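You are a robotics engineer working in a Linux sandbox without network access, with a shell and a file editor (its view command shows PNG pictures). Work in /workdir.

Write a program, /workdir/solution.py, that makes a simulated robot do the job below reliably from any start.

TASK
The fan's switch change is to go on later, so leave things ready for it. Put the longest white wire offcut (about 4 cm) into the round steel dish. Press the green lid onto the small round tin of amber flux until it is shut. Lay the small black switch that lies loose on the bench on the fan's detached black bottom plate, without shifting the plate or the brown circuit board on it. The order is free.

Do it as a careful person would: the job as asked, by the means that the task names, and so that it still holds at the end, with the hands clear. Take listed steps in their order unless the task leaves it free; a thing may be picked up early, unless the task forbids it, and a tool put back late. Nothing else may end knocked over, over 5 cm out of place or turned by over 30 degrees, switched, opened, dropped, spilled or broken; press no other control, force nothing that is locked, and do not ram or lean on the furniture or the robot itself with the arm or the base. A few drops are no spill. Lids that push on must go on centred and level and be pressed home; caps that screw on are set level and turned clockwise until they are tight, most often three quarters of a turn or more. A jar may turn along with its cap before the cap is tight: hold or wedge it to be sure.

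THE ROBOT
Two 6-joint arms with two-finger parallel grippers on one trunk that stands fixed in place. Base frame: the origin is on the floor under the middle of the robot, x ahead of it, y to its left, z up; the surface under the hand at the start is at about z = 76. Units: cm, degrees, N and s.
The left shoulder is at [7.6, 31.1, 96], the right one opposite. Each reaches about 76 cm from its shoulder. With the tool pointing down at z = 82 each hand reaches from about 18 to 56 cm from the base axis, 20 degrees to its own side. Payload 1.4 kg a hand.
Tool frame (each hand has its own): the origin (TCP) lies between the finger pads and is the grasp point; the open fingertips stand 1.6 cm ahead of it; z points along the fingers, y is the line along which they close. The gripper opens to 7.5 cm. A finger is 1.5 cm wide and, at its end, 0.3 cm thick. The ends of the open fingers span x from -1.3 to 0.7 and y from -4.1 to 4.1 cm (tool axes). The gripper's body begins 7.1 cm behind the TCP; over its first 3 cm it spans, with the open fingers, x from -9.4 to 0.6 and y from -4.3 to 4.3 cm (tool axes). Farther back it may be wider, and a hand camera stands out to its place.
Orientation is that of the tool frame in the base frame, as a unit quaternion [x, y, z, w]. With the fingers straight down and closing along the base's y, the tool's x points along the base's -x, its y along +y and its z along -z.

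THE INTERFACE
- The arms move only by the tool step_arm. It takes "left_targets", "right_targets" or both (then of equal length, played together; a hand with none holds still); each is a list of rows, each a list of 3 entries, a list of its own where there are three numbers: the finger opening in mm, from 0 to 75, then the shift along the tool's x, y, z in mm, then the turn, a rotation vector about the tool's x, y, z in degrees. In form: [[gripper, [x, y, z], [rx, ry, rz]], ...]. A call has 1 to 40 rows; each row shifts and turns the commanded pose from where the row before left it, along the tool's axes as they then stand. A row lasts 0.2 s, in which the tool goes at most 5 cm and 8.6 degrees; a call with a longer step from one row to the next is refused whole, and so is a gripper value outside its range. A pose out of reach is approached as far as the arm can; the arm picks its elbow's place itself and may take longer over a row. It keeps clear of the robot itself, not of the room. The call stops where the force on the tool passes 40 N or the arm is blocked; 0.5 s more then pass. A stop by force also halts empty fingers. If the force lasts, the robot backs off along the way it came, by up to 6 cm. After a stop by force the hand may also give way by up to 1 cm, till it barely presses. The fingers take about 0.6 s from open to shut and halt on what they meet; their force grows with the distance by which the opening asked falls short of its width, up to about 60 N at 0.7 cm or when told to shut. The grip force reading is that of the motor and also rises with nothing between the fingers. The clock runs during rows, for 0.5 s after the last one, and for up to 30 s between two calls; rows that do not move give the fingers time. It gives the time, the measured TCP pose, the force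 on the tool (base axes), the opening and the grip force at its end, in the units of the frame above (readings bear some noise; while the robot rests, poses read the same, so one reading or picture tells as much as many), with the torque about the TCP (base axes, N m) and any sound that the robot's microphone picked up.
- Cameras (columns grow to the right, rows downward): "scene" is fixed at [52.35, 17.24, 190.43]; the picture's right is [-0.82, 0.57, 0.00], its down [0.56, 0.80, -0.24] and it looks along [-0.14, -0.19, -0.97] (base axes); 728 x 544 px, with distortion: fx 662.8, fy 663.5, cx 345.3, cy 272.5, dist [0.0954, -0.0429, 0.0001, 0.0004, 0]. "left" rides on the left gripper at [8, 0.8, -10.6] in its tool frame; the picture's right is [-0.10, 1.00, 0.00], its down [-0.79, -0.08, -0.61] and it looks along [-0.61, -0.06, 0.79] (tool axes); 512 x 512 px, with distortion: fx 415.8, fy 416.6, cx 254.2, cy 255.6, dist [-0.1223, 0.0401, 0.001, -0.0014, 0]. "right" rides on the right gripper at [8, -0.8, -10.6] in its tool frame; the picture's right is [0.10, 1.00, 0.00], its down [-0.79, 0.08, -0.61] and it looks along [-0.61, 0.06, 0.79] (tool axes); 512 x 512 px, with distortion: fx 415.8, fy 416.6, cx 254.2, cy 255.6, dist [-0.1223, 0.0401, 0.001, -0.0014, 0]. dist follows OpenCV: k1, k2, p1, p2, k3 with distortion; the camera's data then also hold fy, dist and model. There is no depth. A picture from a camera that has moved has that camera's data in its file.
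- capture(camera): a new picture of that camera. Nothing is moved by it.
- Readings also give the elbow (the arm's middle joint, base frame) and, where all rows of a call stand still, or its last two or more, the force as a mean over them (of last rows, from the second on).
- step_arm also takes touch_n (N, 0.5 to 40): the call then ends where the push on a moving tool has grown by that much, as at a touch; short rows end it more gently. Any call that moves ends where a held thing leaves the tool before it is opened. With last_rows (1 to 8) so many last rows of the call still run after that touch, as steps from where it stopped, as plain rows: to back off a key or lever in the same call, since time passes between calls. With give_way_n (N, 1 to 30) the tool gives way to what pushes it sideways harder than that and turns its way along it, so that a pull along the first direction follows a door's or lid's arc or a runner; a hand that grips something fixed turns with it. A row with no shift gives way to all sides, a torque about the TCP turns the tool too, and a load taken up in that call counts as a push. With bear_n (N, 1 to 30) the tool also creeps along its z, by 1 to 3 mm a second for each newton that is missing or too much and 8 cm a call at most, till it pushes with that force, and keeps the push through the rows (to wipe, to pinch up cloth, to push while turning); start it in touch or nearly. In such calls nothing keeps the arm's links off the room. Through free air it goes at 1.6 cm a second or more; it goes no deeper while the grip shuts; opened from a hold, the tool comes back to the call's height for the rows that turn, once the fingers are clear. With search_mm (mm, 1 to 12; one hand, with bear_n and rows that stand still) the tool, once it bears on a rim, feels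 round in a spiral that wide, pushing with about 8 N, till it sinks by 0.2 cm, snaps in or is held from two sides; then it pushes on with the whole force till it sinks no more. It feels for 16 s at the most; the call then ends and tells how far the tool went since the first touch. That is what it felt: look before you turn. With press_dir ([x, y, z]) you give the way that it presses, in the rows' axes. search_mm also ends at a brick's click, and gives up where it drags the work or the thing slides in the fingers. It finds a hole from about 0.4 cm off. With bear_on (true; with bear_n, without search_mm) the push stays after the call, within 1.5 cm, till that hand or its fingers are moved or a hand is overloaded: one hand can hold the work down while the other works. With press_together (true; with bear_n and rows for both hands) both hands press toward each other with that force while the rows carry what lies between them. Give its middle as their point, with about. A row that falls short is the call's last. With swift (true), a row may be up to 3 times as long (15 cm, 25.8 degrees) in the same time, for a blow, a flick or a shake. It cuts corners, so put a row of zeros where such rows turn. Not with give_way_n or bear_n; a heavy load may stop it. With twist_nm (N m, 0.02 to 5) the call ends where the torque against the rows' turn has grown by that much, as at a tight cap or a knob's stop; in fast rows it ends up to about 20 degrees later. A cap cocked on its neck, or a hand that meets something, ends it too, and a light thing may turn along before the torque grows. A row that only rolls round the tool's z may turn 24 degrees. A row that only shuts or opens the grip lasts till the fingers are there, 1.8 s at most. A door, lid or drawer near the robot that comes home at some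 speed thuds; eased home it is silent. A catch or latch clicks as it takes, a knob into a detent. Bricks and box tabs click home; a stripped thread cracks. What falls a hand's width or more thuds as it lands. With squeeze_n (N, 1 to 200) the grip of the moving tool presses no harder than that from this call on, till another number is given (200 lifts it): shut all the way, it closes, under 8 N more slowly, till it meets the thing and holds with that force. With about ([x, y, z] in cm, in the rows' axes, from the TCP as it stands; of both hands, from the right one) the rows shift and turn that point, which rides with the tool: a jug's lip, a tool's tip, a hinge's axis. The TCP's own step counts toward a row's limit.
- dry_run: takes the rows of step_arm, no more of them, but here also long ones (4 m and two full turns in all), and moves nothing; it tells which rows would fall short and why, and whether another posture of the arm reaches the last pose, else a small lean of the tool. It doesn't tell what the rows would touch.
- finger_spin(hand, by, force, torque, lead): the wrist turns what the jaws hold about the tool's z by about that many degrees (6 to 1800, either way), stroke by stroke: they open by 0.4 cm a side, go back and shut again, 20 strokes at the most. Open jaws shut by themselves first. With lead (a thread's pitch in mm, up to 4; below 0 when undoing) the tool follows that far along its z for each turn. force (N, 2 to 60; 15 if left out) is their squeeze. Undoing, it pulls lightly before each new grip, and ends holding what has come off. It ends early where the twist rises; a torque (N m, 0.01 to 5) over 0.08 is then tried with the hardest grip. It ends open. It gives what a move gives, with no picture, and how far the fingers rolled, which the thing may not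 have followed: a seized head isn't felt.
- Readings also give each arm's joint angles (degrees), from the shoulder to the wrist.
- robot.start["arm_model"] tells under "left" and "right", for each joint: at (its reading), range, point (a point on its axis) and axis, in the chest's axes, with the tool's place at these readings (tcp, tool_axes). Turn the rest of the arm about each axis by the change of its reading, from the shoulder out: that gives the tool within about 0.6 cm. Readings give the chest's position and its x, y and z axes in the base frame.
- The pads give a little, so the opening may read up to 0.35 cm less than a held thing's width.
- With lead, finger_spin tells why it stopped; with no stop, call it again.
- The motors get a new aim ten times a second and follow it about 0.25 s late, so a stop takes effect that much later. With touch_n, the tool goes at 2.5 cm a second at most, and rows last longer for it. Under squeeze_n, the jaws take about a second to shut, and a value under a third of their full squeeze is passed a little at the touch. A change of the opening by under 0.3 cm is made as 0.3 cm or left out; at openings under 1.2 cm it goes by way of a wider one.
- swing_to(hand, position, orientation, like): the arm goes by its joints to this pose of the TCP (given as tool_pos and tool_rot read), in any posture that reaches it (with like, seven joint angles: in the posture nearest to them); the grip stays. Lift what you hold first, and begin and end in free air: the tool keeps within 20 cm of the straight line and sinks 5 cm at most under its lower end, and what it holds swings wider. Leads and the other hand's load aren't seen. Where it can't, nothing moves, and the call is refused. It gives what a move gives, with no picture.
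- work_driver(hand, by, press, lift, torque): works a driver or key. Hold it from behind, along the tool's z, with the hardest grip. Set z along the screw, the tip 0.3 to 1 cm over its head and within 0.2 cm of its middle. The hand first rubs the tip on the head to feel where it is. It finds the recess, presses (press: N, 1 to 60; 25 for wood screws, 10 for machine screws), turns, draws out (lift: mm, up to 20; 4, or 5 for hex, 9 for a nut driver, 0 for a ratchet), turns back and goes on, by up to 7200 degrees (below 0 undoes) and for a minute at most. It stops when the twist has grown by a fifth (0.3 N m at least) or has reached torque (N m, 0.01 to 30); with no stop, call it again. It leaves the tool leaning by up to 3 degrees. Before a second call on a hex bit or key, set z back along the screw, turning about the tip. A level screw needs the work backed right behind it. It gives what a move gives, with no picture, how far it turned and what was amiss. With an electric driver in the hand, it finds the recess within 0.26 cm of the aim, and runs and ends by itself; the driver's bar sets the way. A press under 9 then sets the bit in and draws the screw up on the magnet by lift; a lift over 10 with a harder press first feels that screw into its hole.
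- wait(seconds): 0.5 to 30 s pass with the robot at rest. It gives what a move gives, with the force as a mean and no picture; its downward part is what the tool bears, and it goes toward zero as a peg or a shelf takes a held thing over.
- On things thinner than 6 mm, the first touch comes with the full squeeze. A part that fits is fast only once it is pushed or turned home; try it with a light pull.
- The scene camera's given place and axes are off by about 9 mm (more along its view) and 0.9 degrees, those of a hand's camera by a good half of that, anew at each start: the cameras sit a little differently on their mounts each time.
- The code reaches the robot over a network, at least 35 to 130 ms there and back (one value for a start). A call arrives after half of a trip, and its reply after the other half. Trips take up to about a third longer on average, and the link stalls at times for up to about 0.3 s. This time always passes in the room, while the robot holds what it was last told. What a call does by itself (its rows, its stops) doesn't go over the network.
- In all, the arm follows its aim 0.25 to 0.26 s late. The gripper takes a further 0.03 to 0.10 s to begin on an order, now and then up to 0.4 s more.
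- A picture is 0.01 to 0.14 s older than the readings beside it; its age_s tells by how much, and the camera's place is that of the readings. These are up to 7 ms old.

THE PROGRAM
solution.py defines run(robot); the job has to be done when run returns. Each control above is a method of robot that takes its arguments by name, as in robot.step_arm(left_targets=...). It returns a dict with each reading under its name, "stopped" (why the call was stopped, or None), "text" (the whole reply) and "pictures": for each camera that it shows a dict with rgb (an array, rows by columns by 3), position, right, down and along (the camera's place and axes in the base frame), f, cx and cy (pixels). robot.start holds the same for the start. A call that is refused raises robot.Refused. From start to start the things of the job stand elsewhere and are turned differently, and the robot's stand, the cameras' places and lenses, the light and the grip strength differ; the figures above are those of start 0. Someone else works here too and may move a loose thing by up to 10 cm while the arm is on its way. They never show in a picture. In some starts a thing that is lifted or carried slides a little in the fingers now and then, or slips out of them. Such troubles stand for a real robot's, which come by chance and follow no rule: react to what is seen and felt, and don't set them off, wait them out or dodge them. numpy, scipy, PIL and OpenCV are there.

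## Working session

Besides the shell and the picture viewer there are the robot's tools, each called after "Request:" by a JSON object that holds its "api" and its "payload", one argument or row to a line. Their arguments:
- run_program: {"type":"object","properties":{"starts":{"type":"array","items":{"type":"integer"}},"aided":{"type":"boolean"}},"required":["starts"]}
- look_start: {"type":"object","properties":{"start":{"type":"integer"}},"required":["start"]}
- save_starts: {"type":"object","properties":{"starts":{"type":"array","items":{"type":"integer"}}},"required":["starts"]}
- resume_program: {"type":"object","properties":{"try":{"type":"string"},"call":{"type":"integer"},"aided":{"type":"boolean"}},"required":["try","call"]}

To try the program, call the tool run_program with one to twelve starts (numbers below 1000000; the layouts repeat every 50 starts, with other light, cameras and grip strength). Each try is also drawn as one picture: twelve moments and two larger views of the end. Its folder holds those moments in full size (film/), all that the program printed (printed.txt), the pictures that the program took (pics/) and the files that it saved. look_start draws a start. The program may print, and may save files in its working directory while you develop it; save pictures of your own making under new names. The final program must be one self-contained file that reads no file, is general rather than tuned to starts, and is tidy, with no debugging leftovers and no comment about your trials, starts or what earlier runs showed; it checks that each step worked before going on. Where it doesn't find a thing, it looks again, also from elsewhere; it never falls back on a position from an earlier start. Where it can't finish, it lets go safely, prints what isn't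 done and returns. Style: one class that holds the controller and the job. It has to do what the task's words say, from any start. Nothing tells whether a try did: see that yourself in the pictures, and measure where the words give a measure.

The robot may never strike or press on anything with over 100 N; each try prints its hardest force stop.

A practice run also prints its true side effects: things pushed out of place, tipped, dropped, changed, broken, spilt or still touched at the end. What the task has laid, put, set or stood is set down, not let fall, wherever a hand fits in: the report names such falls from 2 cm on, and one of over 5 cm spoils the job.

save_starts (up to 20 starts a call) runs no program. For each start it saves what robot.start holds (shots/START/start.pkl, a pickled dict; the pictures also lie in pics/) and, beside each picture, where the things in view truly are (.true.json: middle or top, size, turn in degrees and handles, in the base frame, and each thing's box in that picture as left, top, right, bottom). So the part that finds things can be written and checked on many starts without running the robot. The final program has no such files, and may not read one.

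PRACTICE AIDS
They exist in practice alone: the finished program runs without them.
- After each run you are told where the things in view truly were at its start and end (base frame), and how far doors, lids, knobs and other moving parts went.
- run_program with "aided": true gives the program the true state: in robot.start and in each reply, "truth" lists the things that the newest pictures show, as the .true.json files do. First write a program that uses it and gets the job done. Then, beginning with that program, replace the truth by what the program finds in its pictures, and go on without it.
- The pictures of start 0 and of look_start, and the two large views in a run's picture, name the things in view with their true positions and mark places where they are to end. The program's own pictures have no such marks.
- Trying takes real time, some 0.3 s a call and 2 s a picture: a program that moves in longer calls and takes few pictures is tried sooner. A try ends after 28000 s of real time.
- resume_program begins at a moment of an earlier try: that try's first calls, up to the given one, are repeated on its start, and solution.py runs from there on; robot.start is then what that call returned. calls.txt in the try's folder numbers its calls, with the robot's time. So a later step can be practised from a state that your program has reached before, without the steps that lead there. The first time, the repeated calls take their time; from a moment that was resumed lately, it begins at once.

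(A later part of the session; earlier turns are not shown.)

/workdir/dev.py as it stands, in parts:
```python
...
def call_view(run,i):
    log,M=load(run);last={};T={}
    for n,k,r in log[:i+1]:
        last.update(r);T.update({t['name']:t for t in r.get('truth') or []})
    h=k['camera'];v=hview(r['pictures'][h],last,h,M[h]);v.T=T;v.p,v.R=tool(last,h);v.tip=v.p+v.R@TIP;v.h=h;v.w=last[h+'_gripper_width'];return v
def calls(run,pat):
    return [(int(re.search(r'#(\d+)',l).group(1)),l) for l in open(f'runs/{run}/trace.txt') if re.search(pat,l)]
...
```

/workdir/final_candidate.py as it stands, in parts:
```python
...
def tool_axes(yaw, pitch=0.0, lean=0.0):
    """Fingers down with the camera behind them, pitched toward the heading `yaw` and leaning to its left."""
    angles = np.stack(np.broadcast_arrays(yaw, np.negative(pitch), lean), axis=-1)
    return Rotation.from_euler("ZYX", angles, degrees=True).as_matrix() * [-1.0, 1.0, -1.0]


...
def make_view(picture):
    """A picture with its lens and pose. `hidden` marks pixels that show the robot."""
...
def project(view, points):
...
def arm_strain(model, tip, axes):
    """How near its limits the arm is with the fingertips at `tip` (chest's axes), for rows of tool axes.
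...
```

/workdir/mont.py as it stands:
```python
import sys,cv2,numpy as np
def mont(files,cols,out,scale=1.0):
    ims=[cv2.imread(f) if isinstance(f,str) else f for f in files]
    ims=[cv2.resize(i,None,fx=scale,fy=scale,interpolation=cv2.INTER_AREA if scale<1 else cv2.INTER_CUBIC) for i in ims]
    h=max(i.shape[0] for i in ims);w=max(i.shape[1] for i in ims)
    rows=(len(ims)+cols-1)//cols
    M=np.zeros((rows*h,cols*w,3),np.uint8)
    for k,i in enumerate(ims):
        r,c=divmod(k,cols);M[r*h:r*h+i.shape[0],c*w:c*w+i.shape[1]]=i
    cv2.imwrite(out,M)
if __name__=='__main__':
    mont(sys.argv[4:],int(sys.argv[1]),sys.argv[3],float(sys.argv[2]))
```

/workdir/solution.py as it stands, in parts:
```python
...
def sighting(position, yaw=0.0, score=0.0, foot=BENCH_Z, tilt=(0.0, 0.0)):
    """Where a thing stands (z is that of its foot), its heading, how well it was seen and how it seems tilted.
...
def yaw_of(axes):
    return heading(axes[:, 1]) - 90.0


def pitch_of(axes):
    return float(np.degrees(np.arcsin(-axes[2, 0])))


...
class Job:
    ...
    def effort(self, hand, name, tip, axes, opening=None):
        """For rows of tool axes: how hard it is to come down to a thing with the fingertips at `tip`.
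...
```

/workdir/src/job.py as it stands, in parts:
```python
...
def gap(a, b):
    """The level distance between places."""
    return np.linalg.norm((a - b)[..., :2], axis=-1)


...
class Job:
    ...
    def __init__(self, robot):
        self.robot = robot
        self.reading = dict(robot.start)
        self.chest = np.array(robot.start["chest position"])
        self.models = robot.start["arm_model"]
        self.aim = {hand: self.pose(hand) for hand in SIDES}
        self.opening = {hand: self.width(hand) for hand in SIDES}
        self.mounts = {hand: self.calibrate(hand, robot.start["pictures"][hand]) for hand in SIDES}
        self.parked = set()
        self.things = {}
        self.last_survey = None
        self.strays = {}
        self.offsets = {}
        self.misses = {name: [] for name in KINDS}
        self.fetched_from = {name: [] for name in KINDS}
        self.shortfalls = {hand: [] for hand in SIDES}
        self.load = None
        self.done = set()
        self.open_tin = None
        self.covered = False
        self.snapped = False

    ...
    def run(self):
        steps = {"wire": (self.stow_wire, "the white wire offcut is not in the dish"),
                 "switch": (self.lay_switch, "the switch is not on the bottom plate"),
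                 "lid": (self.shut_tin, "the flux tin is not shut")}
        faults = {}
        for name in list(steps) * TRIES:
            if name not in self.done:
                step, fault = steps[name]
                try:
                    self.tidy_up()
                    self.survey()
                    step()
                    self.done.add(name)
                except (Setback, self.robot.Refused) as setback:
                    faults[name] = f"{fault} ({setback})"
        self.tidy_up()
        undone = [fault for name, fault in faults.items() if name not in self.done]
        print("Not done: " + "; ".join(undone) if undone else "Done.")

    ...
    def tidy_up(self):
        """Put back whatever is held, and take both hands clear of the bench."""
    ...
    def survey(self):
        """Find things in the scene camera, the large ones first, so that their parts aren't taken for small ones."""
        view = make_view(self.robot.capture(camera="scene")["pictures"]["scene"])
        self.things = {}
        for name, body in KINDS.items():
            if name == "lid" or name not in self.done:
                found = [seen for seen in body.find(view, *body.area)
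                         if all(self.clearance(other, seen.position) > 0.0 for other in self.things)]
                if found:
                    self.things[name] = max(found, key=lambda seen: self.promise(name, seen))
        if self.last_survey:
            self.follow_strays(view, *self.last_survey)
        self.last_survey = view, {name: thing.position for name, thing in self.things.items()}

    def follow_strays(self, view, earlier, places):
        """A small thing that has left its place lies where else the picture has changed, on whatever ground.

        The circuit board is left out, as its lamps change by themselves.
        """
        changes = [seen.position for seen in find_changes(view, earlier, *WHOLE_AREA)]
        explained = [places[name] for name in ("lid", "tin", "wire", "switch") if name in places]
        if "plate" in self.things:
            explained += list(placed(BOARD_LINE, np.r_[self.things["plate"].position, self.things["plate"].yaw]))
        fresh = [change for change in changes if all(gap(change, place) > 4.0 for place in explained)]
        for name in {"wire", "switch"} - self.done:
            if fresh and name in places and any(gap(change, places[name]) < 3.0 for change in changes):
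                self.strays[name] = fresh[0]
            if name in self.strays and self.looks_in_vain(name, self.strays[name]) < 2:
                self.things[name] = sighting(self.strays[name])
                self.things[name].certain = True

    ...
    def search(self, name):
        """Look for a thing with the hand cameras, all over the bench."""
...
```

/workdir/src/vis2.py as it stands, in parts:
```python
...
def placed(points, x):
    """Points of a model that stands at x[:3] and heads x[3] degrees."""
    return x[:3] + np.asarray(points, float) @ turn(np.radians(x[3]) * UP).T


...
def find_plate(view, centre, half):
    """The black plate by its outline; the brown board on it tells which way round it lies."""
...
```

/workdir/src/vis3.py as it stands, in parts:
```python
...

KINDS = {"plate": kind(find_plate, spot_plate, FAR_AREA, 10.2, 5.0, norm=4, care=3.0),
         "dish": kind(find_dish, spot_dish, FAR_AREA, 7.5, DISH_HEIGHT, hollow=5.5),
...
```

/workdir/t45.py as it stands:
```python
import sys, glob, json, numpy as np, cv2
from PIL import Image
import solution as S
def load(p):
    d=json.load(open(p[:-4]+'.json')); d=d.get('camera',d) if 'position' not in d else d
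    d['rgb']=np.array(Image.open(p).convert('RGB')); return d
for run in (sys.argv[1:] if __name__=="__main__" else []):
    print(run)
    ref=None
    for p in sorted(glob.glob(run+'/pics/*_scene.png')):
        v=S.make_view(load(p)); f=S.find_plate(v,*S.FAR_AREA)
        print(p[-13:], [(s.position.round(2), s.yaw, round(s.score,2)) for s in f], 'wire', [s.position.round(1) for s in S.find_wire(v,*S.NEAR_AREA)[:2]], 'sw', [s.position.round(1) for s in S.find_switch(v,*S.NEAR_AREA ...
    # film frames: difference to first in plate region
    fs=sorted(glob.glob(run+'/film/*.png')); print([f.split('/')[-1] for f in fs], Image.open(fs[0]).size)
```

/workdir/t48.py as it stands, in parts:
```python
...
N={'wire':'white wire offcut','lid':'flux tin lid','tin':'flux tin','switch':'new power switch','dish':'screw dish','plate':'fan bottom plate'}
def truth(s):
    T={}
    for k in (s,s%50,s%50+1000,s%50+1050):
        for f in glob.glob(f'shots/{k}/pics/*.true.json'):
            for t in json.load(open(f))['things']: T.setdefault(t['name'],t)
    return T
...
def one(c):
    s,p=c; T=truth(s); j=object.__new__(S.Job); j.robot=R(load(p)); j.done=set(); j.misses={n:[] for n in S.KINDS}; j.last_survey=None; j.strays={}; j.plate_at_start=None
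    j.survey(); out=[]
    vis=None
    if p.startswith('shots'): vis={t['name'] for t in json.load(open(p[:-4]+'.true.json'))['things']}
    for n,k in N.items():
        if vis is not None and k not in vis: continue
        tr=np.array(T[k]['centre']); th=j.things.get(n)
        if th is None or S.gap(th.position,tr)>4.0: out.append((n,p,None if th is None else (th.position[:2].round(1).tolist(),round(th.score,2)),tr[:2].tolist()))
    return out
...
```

View /workdir/v/pl.png

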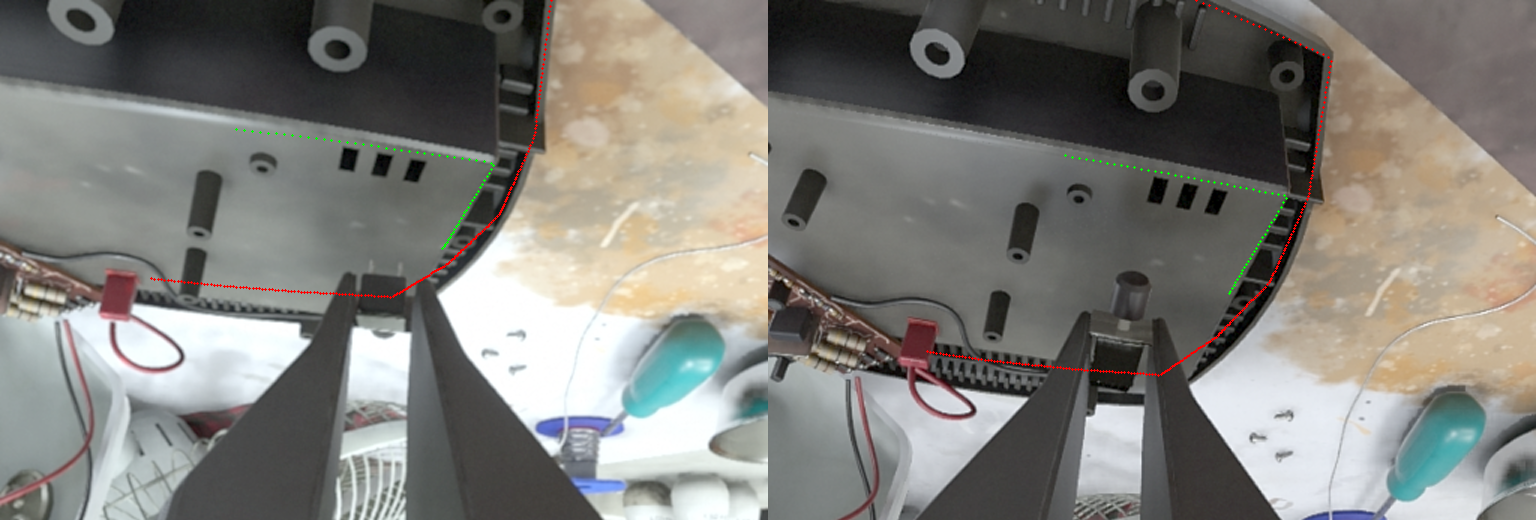

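```bash
cd /workdir && python3 - <<'EOF'
import dev, numpy as np, cv2, solution as S, re
from scipy.optimize import least_squares
V=[]
for run in ['029_start42','027_start64']:
    i,l=dev.calls(run,r'sight plate view')[0]
    m=re.search(r'-> \[([^\]]*)\] y(\S+)',l); V.append((dev.call_view(run,i),np.r_[[float(a) for a in m[1].split()],float(m[2])]))
for n,a,b in [('boss1',(338,48),(384,90)),('boss2',(82,18),(170,52)),('post',(200,233),(250,257)),('corner boss',(502,16),(519,75)),('vent',(380,165),(418,197)),('post2',(188,298),(225,337))]:
    r=least_squares(lambda p:np.r_[S.project(V[0][0],S.placed(p,V[0][1]))-np.array(a)/1.5,S.project(V[1][0],S.placed(p,V[1][1]))-np.array(b)/1.5],[-8,3,3]); print(n,r.x.round(1),np.abs(r.fun).max().round(1))
# by apparent size: boss diameter px 58 and 50 at 1.5x
EOF
python3 - <<'EOF'
import sys; sys.path.insert(0,'/workdir')
import os; os.chdir('/workdir')
import numpy as np, solution as S
from t45 import load
from scipy.optimize import least_squares
import dev,re
v=S.make_view(load('runs/028_start45/pics/004_scene.png')); f=S.find_plate(v,*S.FAR_AREA)[0]; x=np.r_[f.position,f.yaw]
run='027_start64'; i,l=dev.calls(run,r'sight plate view')[0]; m=re.search(r'-> \[([^\]]*)\] y(\S+)',l); h=(dev.call_view(run,i),np.r_[[float(a) for a in m[1].split()],float(m[2])])
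for n,a,b in [('boss1',(483,294),(384,90)),('boss2',(386,318),(170,52)),('post',(447,372),(250,257)),('corner boss',(552,281),(519,75)),('vent',(516,316),(418,197))]:
    r=least_squares(lambda p:np.r_[S.project(v,S.placed(p,x))-(np.array(a)/3+[60,300]),(S.project(h[0],S.placed(p,h[1]))-np.array(b)/1.5)/5],[-8,3,3]); print(n,r.x.round(1),np.abs(r.fun).max().round(1))
EOF
```

```text
boss1 [-8.3  4.3  2.6] 1.7
boss2 [-8.4 -0.3  2.7] 1.1
post [-5.   1.7  5.2] 0.2
corner boss [-8.6  7.3  1.5] 1.5
vent [-6.8  5.4  4. ] 0.1
post2 [-1.6  1.1  5.6] 1.5
boss1 [-8.4  4.1  2.7] 0.5
boss2 [-8.7 -0.3  3. ] 0.6
post [-4.9  1.8  5. ] 0.2
corner boss [-8.3  7.2  1.1] 0.9
vent [-6.6  5.3  3.8] 0.6
```

```bash
cd /workdir && cat > t51.py <<'EOF'
import pickle,numpy as np,sys
import solution as S, final_candidate as O
from t48 import truth,N
from multiprocessing import Pool
def job(M,s):
    d=pickle.load(open(f'shots/{s}/start.pkl','rb')); T=truth(s); j=object.__new__(M.Job)
    j.chest=np.array(d['chest position']); j.models=d['arm_model']; j.shortfalls={h:[] for h in M.SIDES}; j.covered=False; j.misses={n:[] for n in M.KINDS}
    j.things={n:M.sighting(T[k]['centre'],T[k]['yaw']+(90 if n=='plate' else 0)) for n,k in N.items()}; return j
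def best(M,j,hand,n):
    th=j.things[n]; axes,cost=getattr(j,n+'_grips')(hand,th); c=cost+j.effort(hand,n,th.position,axes); i=c.argmin()
    return round(c[i],1),round(M.yaw_of(axes[i])),round(M.pitch_of(axes[i]))
def lay(s):
    out=[]
    for hand,n in(('left','wire'),('right','switch'),('right','lid'),('left','lid')):
        a,b=(best(M,job(M,s),hand,n) for M in(O,S))
        if a!=b: out.append((s,hand,n,a,b))
    return out
def near(a):
    n,hand,d=a; r=[]
    for M in(O,S):
        j=job(M,0); ok=[]
        for ly in(0,5,8):
            x=-((10.2+d)**4-ly**4)**.25
            for yaw in range(0,360 if n=='switch' else 180,30):
                j.things[n]=M.sighting(M.placed([x,ly,0],np.r_[j.things['plate'].position,22]),yaw); ok.append(best(M,j,hand,n)[0]<15)
        r.append(round(np.mean(ok),2))
    return n,d,r
if __name__=='__main__':
    with Pool() as P:
        for o in sum(P.map(lay,range(50)),[]): print(*o)
        print(P.map(near,[(n,h,d) for n,h in(('wire','right'),('switch','right')) for d in(1,2,3,4)]))
EOF
time python3 t51.py 2>&1 | sed 's/np.float64//g'
```

```text
13 right switch ((0.0), -30, 15) ((0.2), -30, 22)
17 right lid ((0.0), 36, 0) ((0.0), 51, 0)
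[('wire', 1, [(0.94), (0.0)]), ('wire', 2, [(1.0), (0.72)]), ('wire', 3, [(1.0), (1.0)]), ('wire', 4, [(1.0), (1.0)]), ('switch', 1, [(0.78), (0.0)]), ('switch', 2, [(1.0), (0.33)]), ('switch', 3, [(1.0), (1.0)]), ('switch', 4, [(1.0), (1.0)])]
real	0m34.616s
user	1m3.631s
sys	0m0.333s
```

```bash
cd /workdir && cat > t52.py <<'EOF'
import glob,re,numpy as np
np.set_printoptions(precision=2,suppress=True,linewidth=200)
def vec(s): return np.array([float(x) for x in s.split()])
R={'dish':[],'plate':[],'tin':[]}
for run in sorted(glob.glob('runs/0*')):
    if int(run[5:8])<15 or int(run[5:8]) in (19,20,22,24,25,26): continue
    try: L=open(run+'/trace.txt').read().split('\n')
    except: continue
    surv={}; first=None; n=0
    for l in L:
        if ' survey ' in l: surv={m[0]:vec(m[1]) for m in re.findall(r'(\w+) \[([^\]]*)\] y',l)}; first=None; n=0
        m=re.search(r'sight (\w+) view (\S+) -> \[([^\]]*)\]',l)
        if not m: continue
        if m[2]=='7.00' and m[1] in surv: name=m[1]; first=vec(m[3]); n+=1
        if m[2]=='2.50': last=vec(m[3])
        if m[2]=='5.00' and first is not None and n==1 and m[1] in surv and m[1] in R:
            need=(vec(m[3])-surv[m[1]])[:2]
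            R[m[1]].append([np.linalg.norm(need),np.linalg.norm(need-(first-surv[name])[:2]),np.linalg.norm(need-(last-surv[name])[:2])])
for k,v in R.items():
    v=np.array(v); print(k,len(v),'none/first/refined: median',np.median(v,0),'p90',np.percentile(v,90,axis=0),'max',v.max(0))
EOF
python3 t52.py
```

```text
dish 22 none/first/refined: median [1.25 0.82 0.6 ] p90 [2.76 1.44 1.5 ] max [4.66 1.66 1.8 ]
plate 22 none/first/refined: median [1.39 0.71 0.59] p90 [2.69 1.97 1.38] max [2.96 2.22 2.32]
tin 28 none/first/refined: median [1.39 0.72 0.5 ] p90 [2.97 1.51 1.48] max [6.18 3.08 2.98]
```

```bash
cd /workdir && python3 - <<'EOF'
import glob,re,numpy as np
def vec(s): return np.array([float(x) for x in s.split()])
G=[]
for run in sorted(glob.glob('runs/0*/trace.txt')):
    P=[vec(m[1]) for l in open(run) if ' survey ' in l for m in [re.search(r'plate \[([^\]]*)\]',l)] if m]
    if len(P)>1: G.append((round(max(np.linalg.norm(p-P[0]) for p in P),2),run))
print(len(G),sorted(G)[::-1][:6])
def rep(p,a,b):
    s=open(p).read(); assert s.count(a)==1,(p,a,s.count(a)); open(p,'w').write(s.replace(a,b))
J='src/job.py'
rep('src/vis3.py','care=3.0','care=2.5')
rep(J,'''        self.last_survey = None
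''','''        self.last_survey = None
        self.plate_places = []
''')
rep(J,'''        self.tidy_up()
        undone = [fault for name, fault in faults.items() if name not in self.done]
''','''        self.tidy_up()
        self.survey()
        undone = [fault for name, fault in faults.items() if name not in self.done]
        if self.plate_places and gap(self.plate_places[0], self.plate_places[-1]) > 0.7:
            undone.append("the bottom plate hasn't stayed in its place")
''')
rep(J,'''        if self.last_survey:
            self.follow''','''        if "plate" in self.things:
            self.plate_places.append(self.things["plate"].position)
        if self.last_survey:
            self.follow''')
EOF
sed -i 's/j.plate_at_start=None/j.plate_places=[]/' t48.py; ./build.sh dev; awk 'length>120' src/job.py src/vis*.py | head
```

```text
96 [(np.float64(3.22), 'runs/009_start3/trace.txt'), (np.float64(1.08), 'runs/019_start32/trace.txt'), (np.float64(0.67), 'runs/015_start26/trace.txt'), (np.float64(0.3), 'runs/024_start19/trace.txt'), (np.float64(0.3), 'runs/023_start73/trace.txt'), (np.float64(0.3), 'runs/021_start56/trace.txt')]
```

Request:
{"api": "run_program", "payload": {
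  "starts": [42,45,195,92,32,19],
  "aided": true
}}

```text
start 42: the program ran to its end; ended at 189 s after 184 calls; force stops 0; side effects: none; picture: runs/036_start42/film.png
truly, at the start (base frame, cm): white wire offcut middle [45.3, 13.6, 76.2], turned 21.0 degrees; screw dish middle [60.0, 27.0, 78.1], turned -90.0 degrees; flux tin lid middle [39.0, -5.2, 76.4], turned 30.0 degrees; flux tin middle [40.2, 23.4, 76.9], turned -98.0 degrees; new power switch middle [46.9, 1.1, 76.7], turned -17.0 degrees; fan bottom plate middle [65.4, -6.4, 78.7], turned -68.0 degrees; torch charging plug middle [33.8, -30.1, 79.7], turned -90.0 degrees; torch slider middle [28.1, -30.5, 79.2], slid to 0.0 (shut 0.0, open 0.7); new power switch button middle [48.4, 0.7, 76.4], slid to -0.0 (shut 0.0, open 0.3); yellow torch middle [29.9, -30.5, 77.5], turned -90.0 degrees; soldering iron switch middle [29.9, -38.5, 80.0], turned to -12.0 degrees (shut -12.0, open 12.0); teal cross screwdriver middle [69.3, 21.2, 77.4], turned 38.0 degrees; red meter lead middle [55.3, 45.4, 76.3]; power strip switch middle [39.0, -38.5, 80.0], turned to 12.0 degrees (shut -12.0, open 12.0); solder wire middle [69.8, 17.5, 76.7]; worn power switch button middle [63.1, -17.8, 80.7], slid to -0.0 (shut 0.0, open 0.3)
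truly, at the end (base frame, cm): white wire offcut middle [59.1, 27.2, 77.6], turned -2.0 degrees; screw dish middle [60.0, 27.0, 78.1], turned -90.0 degrees; flux tin lid middle [40.2, 23.4, 77.6], turned 66.0 degrees; flux tin middle [40.2, 23.4, 76.9], turned -98.0 degrees; new power switch middle [60.5, -3.2, 80.7], turned 29.0 degrees; fan bottom plate middle [65.4, -6.4, 78.7], turned -68.0 degrees; soldering iron plug middle [30.3, -45.8, 81.0], turned -90.0 degrees; soldering iron switch middle [29.9, -38.5, 80.0], turned to -12.0 degrees (shut -12.0, open 12.0); power strip plug middle [39.3, -45.8, 81.0], turned -90.0 degrees; power strip switch middle [39.0, -38.5, 80.0], turned to 12.0 degrees (shut -12.0, open 12.0); torch slider middle [28.1, -30.5, 79.2], slid to 0.0 (shut 0.0, open 0.7); torch charging plug middle [33.8, -30.1, 79.7], turned -90.0 degrees; yellow torch middle [29.9, -30.5, 77.5], turned -90.0 degrees; power strip cord middle [49.5, -38.5, 79.0]; soldering iron cord middle [41.4, -49.6, 66.2]; red meter lead middle [55.3, 45.4, 76.3]
truly, parts that move: torch slider slides from 0 (shut) to 7 (open) mm: 0 at the start, 0 to 0 on the way, 0 at the end; new power switch button slides from 0 (shut) to 3 (open) mm: -0 at the start, -0 to -0 on the way, -0 at the end; soldering iron switch turns from -12 (shut) to 12 (open) degrees: -12 at the start, -12 to -12 on the way, -12 at the end; power strip switch turns from -12 (shut) to 12 (open) degrees: 12 at the start, 12 to 12 on the way, 12 at the end; worn power switch button slides from 0 (shut) to 3 (open) mm: -0 at the start, -0 to -0 on the way, -0 at the end; fan speed slider slides from 0 (shut) to 5 (open) mm: 0 at the start, 0 to 0 on the way, 0 at the end; night lamp slider slides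 from 0 (shut) to 5 (open) mm: 0 at the start, 0 to 0 on the way, 0 at the end
Done.
[] t 188.9 calls 185 real 167

start 45: the program ran to its end; ended at 195 s after 175 calls; force stops 0; side effects: none; picture: runs/036_start45/film.png
truly, at the start (base frame, cm): white wire offcut middle [48.4, 6.1, 76.2], turned 89.0 degrees; screw dish middle [55.0, 22.0, 78.1], turned -90.0 degrees; flux tin lid middle [34.3, -9.9, 76.4], turned -48.0 degrees; flux tin middle [34.9, 4.9, 76.9], turned -171.0 degrees; new power switch middle [36.0, -2.2, 76.7], turned -91.0 degrees; fan bottom plate middle [60.4, -11.4, 78.7], turned -68.0 degrees; new power switch button middle [36.0, -3.8, 76.4], slid to -0.0 (shut 0.0, open 0.3); torch charging plug middle [28.8, -35.1, 79.7], turned -90.0 degrees; torch slider middle [23.1, -35.5, 79.2], slid to 0.0 (shut 0.0, open 0.7); yellow torch middle [24.9, -35.5, 77.5], turned -90.0 degrees; worn power switch button middle [58.1, -22.8, 80.7], slid to -0.0 (shut 0.0, open 0.3); worn power switch middle [58.9, -21.4, 80.5], turned -118.0 degrees; red battery connector middle [61.1, -12.2, 80.7], turned -68.0 degrees; red battery wire middle [62.3, -11.0, 81.5]; black battery wire middle [61.1, -8.9, 79.6]; teal cross screwdriver middle [64.3, 16.2, 77.4], turned 38.0 degrees
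truly, at the end (base frame, cm): white wire offcut middle [54.3, 22.6, 77.6], turned 170.0 degrees; screw dish middle [55.0, 22.0, 78.1], turned -90.0 degrees; flux tin lid middle [34.9, 4.9, 77.6], turned -39.0 degrees; flux tin middle [34.9, 4.9, 76.9], turned -171.0 degrees; new power switch middle [56.3, -8.2, 80.7], turned -157.0 degrees; fan bottom plate middle [60.4, -11.4, 78.7], turned -68.0 degrees; soldering iron plug middle [25.3, -50.8, 81.0], turned -90.0 degrees; soldering iron switch middle [24.9, -43.5, 80.0], turned to -12.0 degrees (shut -12.0, open 12.0); power strip plug middle [34.3, -50.8, 81.0], turned -90.0 degrees; power strip switch middle [34.0, -43.5, 80.0], turned to 12.0 degrees (shut -12.0, open 12.0); torch charging plug middle [28.8, -35.1, 79.7], turned -90.0 degrees; torch slider middle [23.1, -35.5, 79.2], slid to 0.0 (shut 0.0, open 0.7); yellow torch middle [24.9, -35.5, 77.5], turned -90.0 degrees; power strip cord middle [44.5, -43.5, 79.0]; red meter lead middle [50.3, 40.4, 76.3]; soldering iron cord middle [36.4, -54.6, 66.2]
truly, parts that move: new power switch button slides from 0 (shut) to 3 (open) mm: -0 at the start, -0 to -0 on the way, -0 at the end; torch slider slides from 0 (shut) to 7 (open) mm: 0 at the start, 0 to 0 on the way, 0 at the end; worn power switch button slides from 0 (shut) to 3 (open) mm: -0 at the start, -0 to -0 on the way, -0 at the end; soldering iron switch turns from -12 (shut) to 12 (open) degrees: -12 at the start, -12 to -12 on the way, -12 at the end; power strip switch turns from -12 (shut) to 12 (open) degrees: 12 at the start, 12 to 12 on the way, 12 at the end; night lamp slider slides from 0 (shut) to 5 (open) mm: 0 at the start, 0 to 0 on the way, 0 at the end
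Done.
[] t 194.8 calls 176 real 169

start 195: the program ran to its end; ended at 199 s after 175 calls; force stops 0; side effects: none; picture: runs/036_start195/film.png
truly, at the start (base frame, cm): white wire offcut middle [48.4, 6.1, 76.2], turned 89.0 degrees; screw dish middle [55.0, 22.0, 78.1], turned -90.0 degrees; flux tin lid middle [34.3, -9.9, 76.4], turned -48.0 degrees; flux tin middle [34.9, 4.9, 76.9], turned -171.0 degrees; new power switch middle [36.0, -2.2, 76.7], turned -91.0 degrees; fan bottom plate middle [60.4, -11.4, 78.7], turned -68.0 degrees; new power switch button middle [36.0, -3.8, 76.4], slid to -0.0 (shut 0.0, open 0.3); torch charging plug middle [28.8, -35.1, 79.7], turned -90.0 degrees; torch slider middle [23.1, -35.5, 79.2], slid to 0.0 (shut 0.0, open 0.7); yellow torch middle [24.9, -35.5, 77.5], turned -90.0 degrees; worn power switch button middle [58.1, -22.8, 80.7], slid to -0.0 (shut 0.0, open 0.3); worn power switch middle [58.9, -21.4, 80.5], turned -118.0 degrees; red battery connector middle [61.1, -12.2, 80.7], turned -68.0 degrees; red battery wire middle [62.3, -11.0, 81.5]; black battery wire middle [61.1, -8.9, 79.6]; power strip switch middle [34.0, -43.5, 80.0], turned to 12.0 degrees (shut -12.0, open 12.0)
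truly, at the end (base frame, cm): white wire offcut middle [53.7, 22.1, 77.6], turned 171.0 degrees; screw dish middle [55.0, 22.0, 78.1], turned -90.0 degrees; flux tin lid middle [34.9, 4.9, 77.6], turned -37.0 degrees; flux tin middle [34.9, 4.9, 76.9], turned -171.0 degrees; new power switch middle [56.2, -8.3, 80.7], turned -154.0 degrees; fan bottom plate middle [60.4, -11.4, 78.7], turned -68.0 degrees; soldering iron plug middle [25.3, -50.8, 81.0], turned -90.0 degrees; soldering iron switch middle [24.9, -43.5, 80.0], turned to -12.0 degrees (shut -12.0, open 12.0); power strip plug middle [34.3, -50.8, 81.0], turned -90.0 degrees; power strip switch middle [34.0, -43.5, 80.0], turned to 12.0 degrees (shut -12.0, open 12.0); torch charging plug middle [28.8, -35.1, 79.7], turned -90.0 degrees; torch slider middle [23.1, -35.5, 79.2], slid to 0.0 (shut 0.0, open 0.7); yellow torch middle [24.9, -35.5, 77.5], turned -90.0 degrees; power strip cord middle [44.5, -43.5, 79.0]; red meter lead middle [50.3, 40.4, 76.3]; soldering iron cord middle [36.4, -54.6, 66.2]
truly, parts that move: new power switch button slides from 0 (shut) to 3 (open) mm: -0 at the start, -0 to -0 on the way, -0 at the end; torch slider slides from 0 (shut) to 7 (open) mm: 0 at the start, 0 to 0 on the way, 0 at the end; worn power switch button slides from 0 (shut) to 3 (open) mm: -0 at the start, -0 to -0 on the way, -0 at the end; power strip switch turns from -12 (shut) to 12 (open) degrees: 12 at the start, 12 to 12 on the way, 12 at the end; soldering iron switch turns from -12 (shut) to 12 (open) degrees: -12 at the start, -12 to -12 on the way, -12 at the end; night lamp slider slides from 0 (shut) to 5 (open) mm: 0 at the start, 0 to 0 on the way, 0 at the end
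Done.
[] t 199.0 calls 176 real 171

start 92: the program ran to its end; ended at 331 s after 290 calls; force stops 0; side effects: none; picture: runs/036_start92/film.png
truly, at the start (base frame, cm): white wire offcut middle [45.3, 13.6, 76.2], turned 21.0 degrees; screw dish middle [60.0, 27.0, 78.1], turned -90.0 degrees; flux tin lid middle [39.0, -5.2, 76.4], turned 30.0 degrees; flux tin middle [40.2, 23.4, 76.9], turned -98.0 degrees; new power switch middle [46.9, 1.1, 76.7], turned -17.0 degrees; fan bottom plate middle [65.4, -6.4, 78.7], turned -68.0 degrees; torch charging plug middle [33.8, -30.1, 79.7], turned -90.0 degrees; torch slider middle [28.1, -30.5, 79.2], slid to 0.0 (shut 0.0, open 0.7); yellow torch middle [29.9, -30.5, 77.5], turned -90.0 degrees; new power switch button middle [48.4, 0.7, 76.4], slid to -0.0 (shut 0.0, open 0.3); soldering iron switch middle [29.9, -38.5, 80.0], turned to -12.0 degrees (shut -12.0, open 12.0); power strip switch middle [39.0, -38.5, 80.0], turned to 12.0 degrees (shut -12.0, open 12.0); red meter lead middle [55.3, 45.4, 76.3]; teal cross screwdriver middle [69.3, 21.2, 77.4], turned 38.0 degrees; worn power switch button middle [63.1, -17.8, 80.7], slid to -0.0 (shut 0.0, open 0.3); worn power switch middle [63.9, -16.4, 80.5], turned -118.0 degrees
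truly, at the end (base frame, cm): white wire offcut middle [58.9, 27.2, 77.6], turned -2.0 degrees; screw dish middle [60.0, 27.0, 78.1], turned -90.0 degrees; flux tin lid middle [40.2, 23.3, 77.6], turned 67.0 degrees; flux tin middle [40.2, 23.3, 76.9], turned -98.0 degrees; new power switch middle [60.7, -3.1, 80.7], turned 26.0 degrees; fan bottom plate middle [65.4, -6.4, 78.7], turned -68.0 degrees; soldering iron plug middle [30.3, -45.8, 81.0], turned -90.0 degrees; soldering iron switch middle [29.9, -38.5, 80.0], turned to -12.0 degrees (shut -12.0, open 12.0); power strip plug middle [39.3, -45.8, 81.0], turned -90.0 degrees; power strip switch middle [39.0, -38.5, 80.0], turned to 12.0 degrees (shut -12.0, open 12.0); torch slider middle [28.1, -30.5, 79.2], slid to 0.0 (shut 0.0, open 0.7); torch charging plug middle [33.8, -30.1, 79.7], turned -90.0 degrees; yellow torch middle [29.9, -30.5, 77.5], turned -90.0 degrees; power strip cord middle [49.5, -38.5, 79.0]; soldering iron cord middle [41.4, -49.6, 66.2]; red meter lead middle [55.3, 45.4, 76.3]
truly, parts that move: torch slider slides from 0 (shut) to 7 (open) mm: 0 at the start, 0 to 0 on the way, 0 at the end; new power switch button slides from 0 (shut) to 3 (open) mm: -0 at the start, -0 to -0 on the way, -0 at the end; soldering iron switch turns from -12 (shut) to 12 (open) degrees: -12 at the start, -12 to -12 on the way, -12 at the end; power strip switch turns from -12 (shut) to 12 (open) degrees: 12 at the start, 12 to 12 on the way, 12 at the end; worn power switch button slides from 0 (shut) to 3 (open) mm: -0 at the start, -0 to -0 on the way, -0 at the end; voltmeter dial turns from 0 (shut) to 90 (open) degrees: 0 at the start, 0 to 0 on the way, 0 at the end; night lamp slider slides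 from 0 (shut) to 5 (open) mm: 0 at the start, 0 to 0 on the way, 0 at the end; fan speed slider slides from 0 (shut) to 5 (open) mm: 0 at the start, 0 to 0 on the way, 0 at the end
Done.
["70:the switch isn't where the grip was planned f", "170:the switch isn't where the grip was planned f", "226:the switch isn't where the grip was planned f"] t 331.4 calls 291 real 272

start 32: the program ran to its end; ended at 184 s after 167 calls; force stops 0; side effects: none; picture: runs/036_start32/film.png
truly, at the start (base frame, cm): white wire offcut middle [42.8, 27.8, 76.2], turned -103.0 degrees; screw dish middle [55.0, 27.0, 78.1], turned -90.0 degrees; flux tin lid middle [28.7, -3.7, 76.4], turned -73.0 degrees; flux tin middle [34.1, 7.8, 76.9], turned 39.0 degrees; new power switch middle [37.2, -2.0, 76.7], turned -81.0 degrees; fan bottom plate middle [60.4, -6.4, 78.7], turned -68.0 degrees; new power switch button middle [37.5, -3.6, 76.4], slid to -0.0 (shut 0.0, open 0.3); yellow torch middle [24.9, -30.5, 77.5], turned -90.0 degrees; teal cross screwdriver middle [64.3, 21.2, 77.4], turned 38.0 degrees; red meter lead middle [50.3, 45.4, 76.3]; worn power switch button middle [58.1, -17.8, 80.7], slid to -0.0 (shut 0.0, open 0.3); worn power switch middle [58.9, -16.4, 80.5], turned -118.0 degrees; red battery connector middle [61.1, -7.2, 80.7], turned -68.0 degrees; black battery wire middle [61.1, -3.9, 79.6]; red battery wire middle [62.3, -6.0, 81.5]; power strip switch middle [34.0, -38.5, 80.0], turned to 12.0 degrees (shut -12.0, open 12.0)
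truly, at the end (base frame, cm): white wire offcut middle [54.1, 26.9, 77.6], turned 171.0 degrees; screw dish middle [55.0, 27.0, 78.1], turned -90.0 degrees; flux tin lid middle [34.1, 7.8, 77.6], turned -55.0 degrees; flux tin middle [34.1, 7.8, 76.9], turned 39.0 degrees; new power switch middle [55.7, -3.6, 80.7], turned -151.0 degrees; fan bottom plate middle [60.4, -6.4, 78.7], turned -68.0 degrees; soldering iron plug middle [25.3, -45.8, 81.0], turned -90.0 degrees; power strip plug middle [34.3, -45.8, 81.0], turned -90.0 degrees; soldering iron switch middle [24.9, -38.5, 80.0], turned to -12.0 degrees (shut -12.0, open 12.0); power strip switch middle [34.0, -38.5, 80.0], turned to 12.0 degrees (shut -12.0, open 12.0); torch charging plug middle [28.8, -30.1, 79.7], turned -90.0 degrees; torch slider middle [23.1, -30.5, 79.2], slid to 0.0 (shut 0.0, open 0.7); yellow torch middle [24.9, -30.5, 77.5], turned -90.0 degrees; power strip cord middle [44.5, -38.5, 79.0]; red meter lead middle [50.3, 45.4, 76.3]; soldering iron cord middle [36.4, -49.6, 66.2]
truly, parts that move: new power switch button slides from 0 (shut) to 3 (open) mm: -0 at the start, -0 to -0 on the way, -0 at the end; worn power switch button slides from 0 (shut) to 3 (open) mm: -0 at the start, -0 to -0 on the way, -0 at the end; power strip switch turns from -12 (shut) to 12 (open) degrees: 12 at the start, 12 to 12 on the way, 12 at the end; voltmeter dial turns from 0 (shut) to 90 (open) degrees: 0 at the start, 0 to 0 on the way, 0 at the end; soldering iron switch turns from -12 (shut) to 12 (open) degrees: -12 at the start, -12 to -12 on the way, -12 at the end; torch slider slides from 0 (shut) to 7 (open) mm: 0 at the start, 0 to 0 on the way, 0 at the end; night lamp slider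 slides from 0 (shut) to 5 (open) mm: 0 at the start, 0 to 0 on the way, 0 at the end
Done.
[] t 183.6 calls 168 real 156

start 19: the program ran to its end; ended at 199 s after 182 calls; force stops 0; side effects: none; picture: runs/036_start19/film.png
truly, at the start (base frame, cm): white wire offcut middle [51.3, 12.7, 76.2], turned 10.0 degrees; screw dish middle [60.0, 22.0, 78.1], turned -90.0 degrees; flux tin lid middle [44.8, -5.4, 76.4], turned -97.0 degrees; flux tin middle [28.3, 0.0, 76.9], turned -119.0 degrees; new power switch middle [40.2, -23.1, 76.7], turned -76.0 degrees; fan bottom plate middle [65.4, -11.4, 78.7], turned -68.0 degrees; new power switch button middle [40.6, -24.7, 76.4], slid to -0.0 (shut 0.0, open 0.3); torch charging plug middle [33.8, -35.1, 79.7], turned -90.0 degrees; torch slider middle [28.1, -35.5, 79.2], slid to 0.0 (shut 0.0, open 0.7); yellow torch middle [29.9, -35.5, 77.5], turned -90.0 degrees; soldering iron switch middle [29.9, -43.5, 80.0], turned to -12.0 degrees (shut -12.0, open 12.0); red meter lead middle [55.3, 40.4, 76.3]; power strip switch middle [39.0, -43.5, 80.0], turned to 12.0 degrees (shut -12.0, open 12.0); worn power switch button middle [63.1, -22.8, 80.7], slid to -0.0 (shut 0.0, open 0.3); worn power switch middle [63.9, -21.4, 80.5], turned -118.0 degrees; red battery connector middle [66.1, -12.2, 80.7], turned -68.0 degrees
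truly, at the end (base frame, cm): white wire offcut middle [59.1, 22.3, 77.6], turned -10.0 degrees; screw dish middle [60.0, 22.0, 78.1], turned -90.0 degrees; flux tin lid middle [28.4, 0.1, 77.6], turned -83.0 degrees; flux tin middle [28.4, 0.1, 76.9], turned -121.0 degrees; new power switch middle [60.6, -8.2, 80.7], turned 17.0 degrees; fan bottom plate middle [65.4, -11.4, 78.7], turned -68.0 degrees; soldering iron plug middle [30.3, -50.8, 81.0], turned -90.0 degrees; soldering iron switch middle [29.9, -43.5, 80.0], turned to -12.0 degrees (shut -12.0, open 12.0); power strip plug middle [39.3, -50.8, 81.0], turned -90.0 degrees; torch slider middle [28.1, -35.5, 79.2], slid to 0.0 (shut 0.0, open 0.7); power strip switch middle [39.0, -43.5, 80.0], turned to 12.0 degrees (shut -12.0, open 12.0); torch charging plug middle [33.8, -35.1, 79.7], turned -90.0 degrees; yellow torch middle [29.9, -35.5, 77.5], turned -90.0 degrees; power strip cord middle [49.5, -43.5, 79.0]; soldering iron cord middle [41.4, -54.6, 66.2]; red meter lead middle [55.3, 40.4, 76.3]
truly, parts that move: new power switch button slides from 0 (shut) to 3 (open) mm: -0 at the start, -0 to -0 on the way, -0 at the end; torch slider slides from 0 (shut) to 7 (open) mm: 0 at the start, 0 to 0 on the way, 0 at the end; soldering iron switch turns from -12 (shut) to 12 (open) degrees: -12 at the start, -12 to -12 on the way, -12 at the end; power strip switch turns from -12 (shut) to 12 (open) degrees: 12 at the start, 12 to 12 on the way, 12 at the end; worn power switch button slides from 0 (shut) to 3 (open) mm: -0 at the start, -0 to -0 on the way, -0 at the end; night lamp slider slides from 0 (shut) to 5 (open) mm: 0 at the start, 0 to 0 on the way, 0 at the end
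Done.
["51:the switch isn't where it was"] t 199.3 calls 183 real 176
```

```bash
cd /workdir && grep -n "switch\|lower right\|XX\|MOVED" runs/036_start92/trace.txt | grep -v "survey\|choose" | cut -c1-170 | head -70
```

```text
25:  57.5 #51 sight switch view 7.00 -> [49.22  4.87 76.  ] y-20 s0.44  TRUE [46.9, 1.1, 76.7] y-17.0 t16
28:  65.7 #53 sight switch view 2.50 -> [48.32  2.85 76.  ] y-10 s0.38  TRUE [46.9, 1.1, 76.7] y-17.0 t16
29:  67.1 #55 sight switch view 2.50 -> [48.09  2.49 76.  ] y-20 s0.41  TRUE [46.9, 1.1, 76.7] y-17.0 t16
30:  68.5 #57 sight switch view 2.50 -> [47.91  2.44 76.  ] y-25 s0.41  TRUE [46.9, 1.1, 76.7] y-17.0 t16
31:  74.8 #65 lower right [47.91  2.44 76.  ] 1.50 -> True tip [47.98  2.46 77.53] lag 1.13 w 3.17 F 3.5
32:  74.8 #65 sight switch view 2.50 -> [46.11  3.12 76.  ] y-25 s0.32  TRUE [46.9, 1.1, 76.7] y-17.0 t16
33:  77.5 #68 sight switch view 2.50 -> [47.46  3.21 76.  ] y-15 s0.37  TRUE [46.9, 1.1, 76.7] y-17.0 t16
34:  79.0 #70 sight switch view 2.50 -> [46.2   3.16 76.  ] y-25 s0.34  TRUE [46.9, 1.1, 76.7] y-17.0 t16
35:  79.0 #70 XX pick Setback("the switch isn't where the grip was planned for")
63: 162.4 #150 sight switch view 7.00 -> [49.19  5.01 76.  ] y-15 s0.42  TRUE [46.9, 1.1, 76.7] y-17.0 t16
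66: 168.5 #152 sight switch view 2.50 -> [48.47  2.94 76.  ] y-20 s0.39  TRUE [46.9, 1.1, 76.7] y-17.0 t16
67: 169.9 #154 sight switch view 2.50 -> [48.06  2.71 76.  ] y-20 s0.41  TRUE [46.9, 1.1, 76.7] y-17.0 t16
68: 171.4 #156 sight switch view 2.50 -> [48.02  2.58 76.  ] y-20 s0.36  TRUE [46.9, 1.1, 76.7] y-17.0 t16
69: 178.5 #165 lower right [48.02  2.58 76.  ] 1.50 -> True tip [48.01  2.63 77.56] lag 1.41 w 3.17 F 5.3 TRUE lid-tin [0.  0.  0.7] t0
70: 178.5 #165 sight switch view 2.50 -> [46.22  3.07 76.  ] y-20 s0.37  TRUE [46.9, 1.1, 76.7] y-17.0 t16
71: 181.3 #168 sight switch view 2.50 -> [47.66  3.25 76.  ] y-15 s0.41  TRUE [46.9, 1.1, 76.7] y-17.0 t16
72: 182.7 #170 sight switch view 2.50 -> [46.08  3.16 76.  ] y-10 s0.33  TRUE [46.9, 1.1, 76.7] y-17.0 t16
73: 182.7 #170 XX pick Setback("the switch isn't where the grip was planned for")
77: 195.5 #176 sight switch view 7.00 -> [49.13  4.96 76.  ] y-20 s0.44  TRUE [46.9, 1.1, 76.7] y-17.0 t16
79: 200.4 #178 sight switch view 2.50 -> [48.36  3.97 76.  ] y-15 s0.47  TRUE [46.9, 1.1, 76.7] y-17.0 t16
80: 201.6 #180 sight switch view 2.50 -> [48.36  3.93 76.  ] y-15 s0.42  TRUE [46.9, 1.1, 76.7] y-17.0 t16
81: 214.0 #194 lower right [48.36  3.93 77.5 ] 2.00 -> True tip [48.44  4.03 77.37] lag 1.67 w 0.00 F 5.7 TRUE lid-tin [0.  0.  0.7] t0
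82: 222.4 #200 sight switch view 5.00 -> [48.86  3.55 76.  ] y-10 s0.55  TRUE [46.7, 0.2, 76.7] y-9.0 t16
83: 230.8 #202 drag right switch -> None tip [ 25.03 -47.97  98.62] lag 0.22 w 7.49 F -0.6
85: 236.1 #205 sight switch view 7.00 -> [49.4   4.14 76.  ] y-10 s0.39  TRUE [46.7, 0.2, 76.7] y-9.0 t16
88: 242.2 #207 sight switch view 2.50 -> [48.37  2.16 76.  ] y-10 s0.38  TRUE [46.7, 0.2, 76.7] y-9.0 t16
89: 243.7 #209 sight switch view 2.50 -> [47.65  1.94 76.  ] y-15 s0.37  TRUE [46.7, 0.2, 76.7] y-9.0 t16
90: 244.9 #211 sight switch view 2.50 -> [47.83  1.76 76.  ] y-15 s0.39  TRUE [46.7, 0.2, 76.7] y-9.0 t16
91: 252.9 #221 lower right [47.83  1.76 76.  ] 1.50 -> True tip [47.89  1.88 77.6 ] lag 1.70 w 3.12 F 5.9 TRUE lid-tin [0.  0.  0.7] t0
92: 252.9 #221 sight switch view 2.50 -> [45.89  2.12 76.  ] y-10 s0.36  TRUE [46.7, 0.2, 76.7] y-9.0 t16
93: 255.6 #224 sight switch view 2.50 -> [47.42  2.43 76.  ] y-10 s0.44  TRUE [46.7, 0.2, 76.7] y-9.0 t16
94: 257.1 #226 sight switch view 2.50 -> [47.06  1.94 76.  ] y-10 s0.39  TRUE [46.7, 0.2, 76.7] y-9.0 t16
95: 257.1 #226 XX pick Setback("the switch isn't where the grip was planned for")
99: 269.6 #232 sight switch view 7.00 -> [48.95  4.08 76.  ] y-5 s0.41  TRUE [46.7, 0.2, 76.7] y-9.0 t16
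102: 276.0 #234 sight switch view 2.50 -> [48.36  2.23 76.  ] y-10 s0.47  TRUE [46.7, 0.2, 76.7] y-9.0 t16
103: 277.5 #236 sight switch view 2.50 -> [48.5   1.87 76.  ] y-10 s0.44  TRUE [46.7, 0.2, 76.7] y-9.0 t16
104: 278.8 #238 sight switch view 2.50 -> [48.36  1.78 76.  ] y-10 s0.39  TRUE [46.7, 0.2, 76.7] y-9.0 t16
105: 285.2 #246 lower right [48.36  1.78 76.  ] 1.50 -> True tip [48.33  1.76 77.39] lag 0.99 w 3.30 F 4.5 TRUE lid-tin [0.  0.  0.7] t0
106: 285.2 #246 sight switch view 2.50 -> [47.06  1.87 76.  ] y-10 s0.51  TRUE [46.7, 0.2, 76.7] y-9.0 t16
107: 287.9 #249 sight switch view 2.50 -> [47.37  2.37 76.  ] y-10 s0.56  TRUE [46.7, 0.2, 76.7] y-9.0 t16
108: 289.3 #251 sight switch view 2.50 -> [47.15  1.92 76.  ] y-10 s0.49  TRUE [46.7, 0.2, 76.7] y-9.0 t16
109: 299.7 #264 lower right [47.15  1.92 77.08] 1.50 -> True tip [47.15  1.91 77.4 ] lag 1.17 w 3.30 F 3.8 TRUE lid-tin [0.  0.  0.7] t0
110: 299.7 #264 sight switch view 2.50 -> [47.1   1.92 76.  ] y-10 s0.55  TRUE [46.7, 0.2, 76.7] y-9.0 t16
111: 305.9 #268 pick right switch .. -> None tip [46.77  1.5  79.48] lag -0.98 w 1.33 F -2.0
116: 319.2 #282 lower right [60.97 -1.92 81.5 ] 1.50 -> True tip [61.31 -1.86 82.17] lag 1.73 w 1.33 F 4.5 TRUE lid-tin [0.  0.  0.7] t0
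119: 323.4 #287    match_switch [62.09 -1.17 76.  ] y25 s0.42
120: 323.4 #287 confirm right switch plate -> None tip [59.18 -2.98 85.04] lag -0.96 w 2.73 F -0.5
121: 323.4 #287 lay_switch -> None 
```

```bash
cd /workdir && rm -rf src_v6 && cp -r src src_v6 && python3 - <<'EOF'
import glob,re,numpy as np,pickle,solution as S
np.set_printoptions(precision=2,suppress=True,linewidth=200)
def vec(s): return np.array([float(x) for x in s.split()])
P=[];by={}
met=0;n=0
for run in sorted(glob.glob('runs/0*/trace.txt')):
    if int(run[5:8])<15 or int(run[5:8]) in (19,20,22,24,25,26): continue
    D={}; n+=1
    for l in open(run):
        met+='met something' in l
        m=re.search(r'lower (\w+) \[([^\]]*)\] ([\d.]+) -> True tip \[([^\]]*)\] lag (\S+)',l)
        if m: low=vec(m[4])
        m=re.search(r' pick (\w+) (\w+)',l)
        if m and 'XX' not in l: D.setdefault(m[1],[]).append(low[2]-76); by.setdefault((int(run.split('start')[1].split('/')[0])%50,m[2],m[1]),[]).append(round(low[2]-76,2))
    P+=[v[:2] for v in D.values() if len(v)>1]
P=np.array(P); print(n,'runs; met',met,len(P),'corr',np.corrcoef(P.T)[0,1].round(2),'rms second',np.sqrt((P[:,1]**2).mean()).round(2),'rms diff',np.sqrt((np.diff(P)**2).mean()).round(2), np.abs(np.diff(P)).max())
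print(*[(k,[float(x) for x in v]) for k,v in sorted(by.items(),key=lambda kv:-np.mean(kv[1]))[:10]],sep='\n')
d=pickle.load(open('shots/0/start.pkl','rb'))
for dz in(-1,0,1,2,3): print(dz,S.arm_strain(d['arm_model']['left'],S.PARK+dz*S.UP-d['chest position'],S.tool_axes(20.0)[None]),end=' ')
EOF
```

```text
57 runs; met 3 60 corr -0.12 rms second 0.44 rms diff 0.43 1.0799999999999983
((42, 'switch', 'right'), [1.6, 1.58, 1.4])
((12, 'lid', 'left'), [1.38])
((30, 'lid', 'left'), [1.07, 1.08])
((28, 'lid', 'left'), [0.44, 0.15, 2.11, 0.27, 4.43, 0.41, 2.08, 0.39, 0.41, 0.34, 1.36, 0.29, 1.32, 0.28, 1.31])
((9, 'lid', 'left'), [0.98])
((5, 'switch', 'right'), [0.94])
((14, 'switch', 'right'), [0.94])
((4, 'switch', 'right'), [0.78])
((7, 'lid', 'left'), [0.58, 0.62, 0.87, 0.68, 0.72])
((22, 'lid', 'left'), [0.68])
-1 [1.02] 0 [1.53] 1 [2.16] 2 [2.9] 3 [inf] 
```

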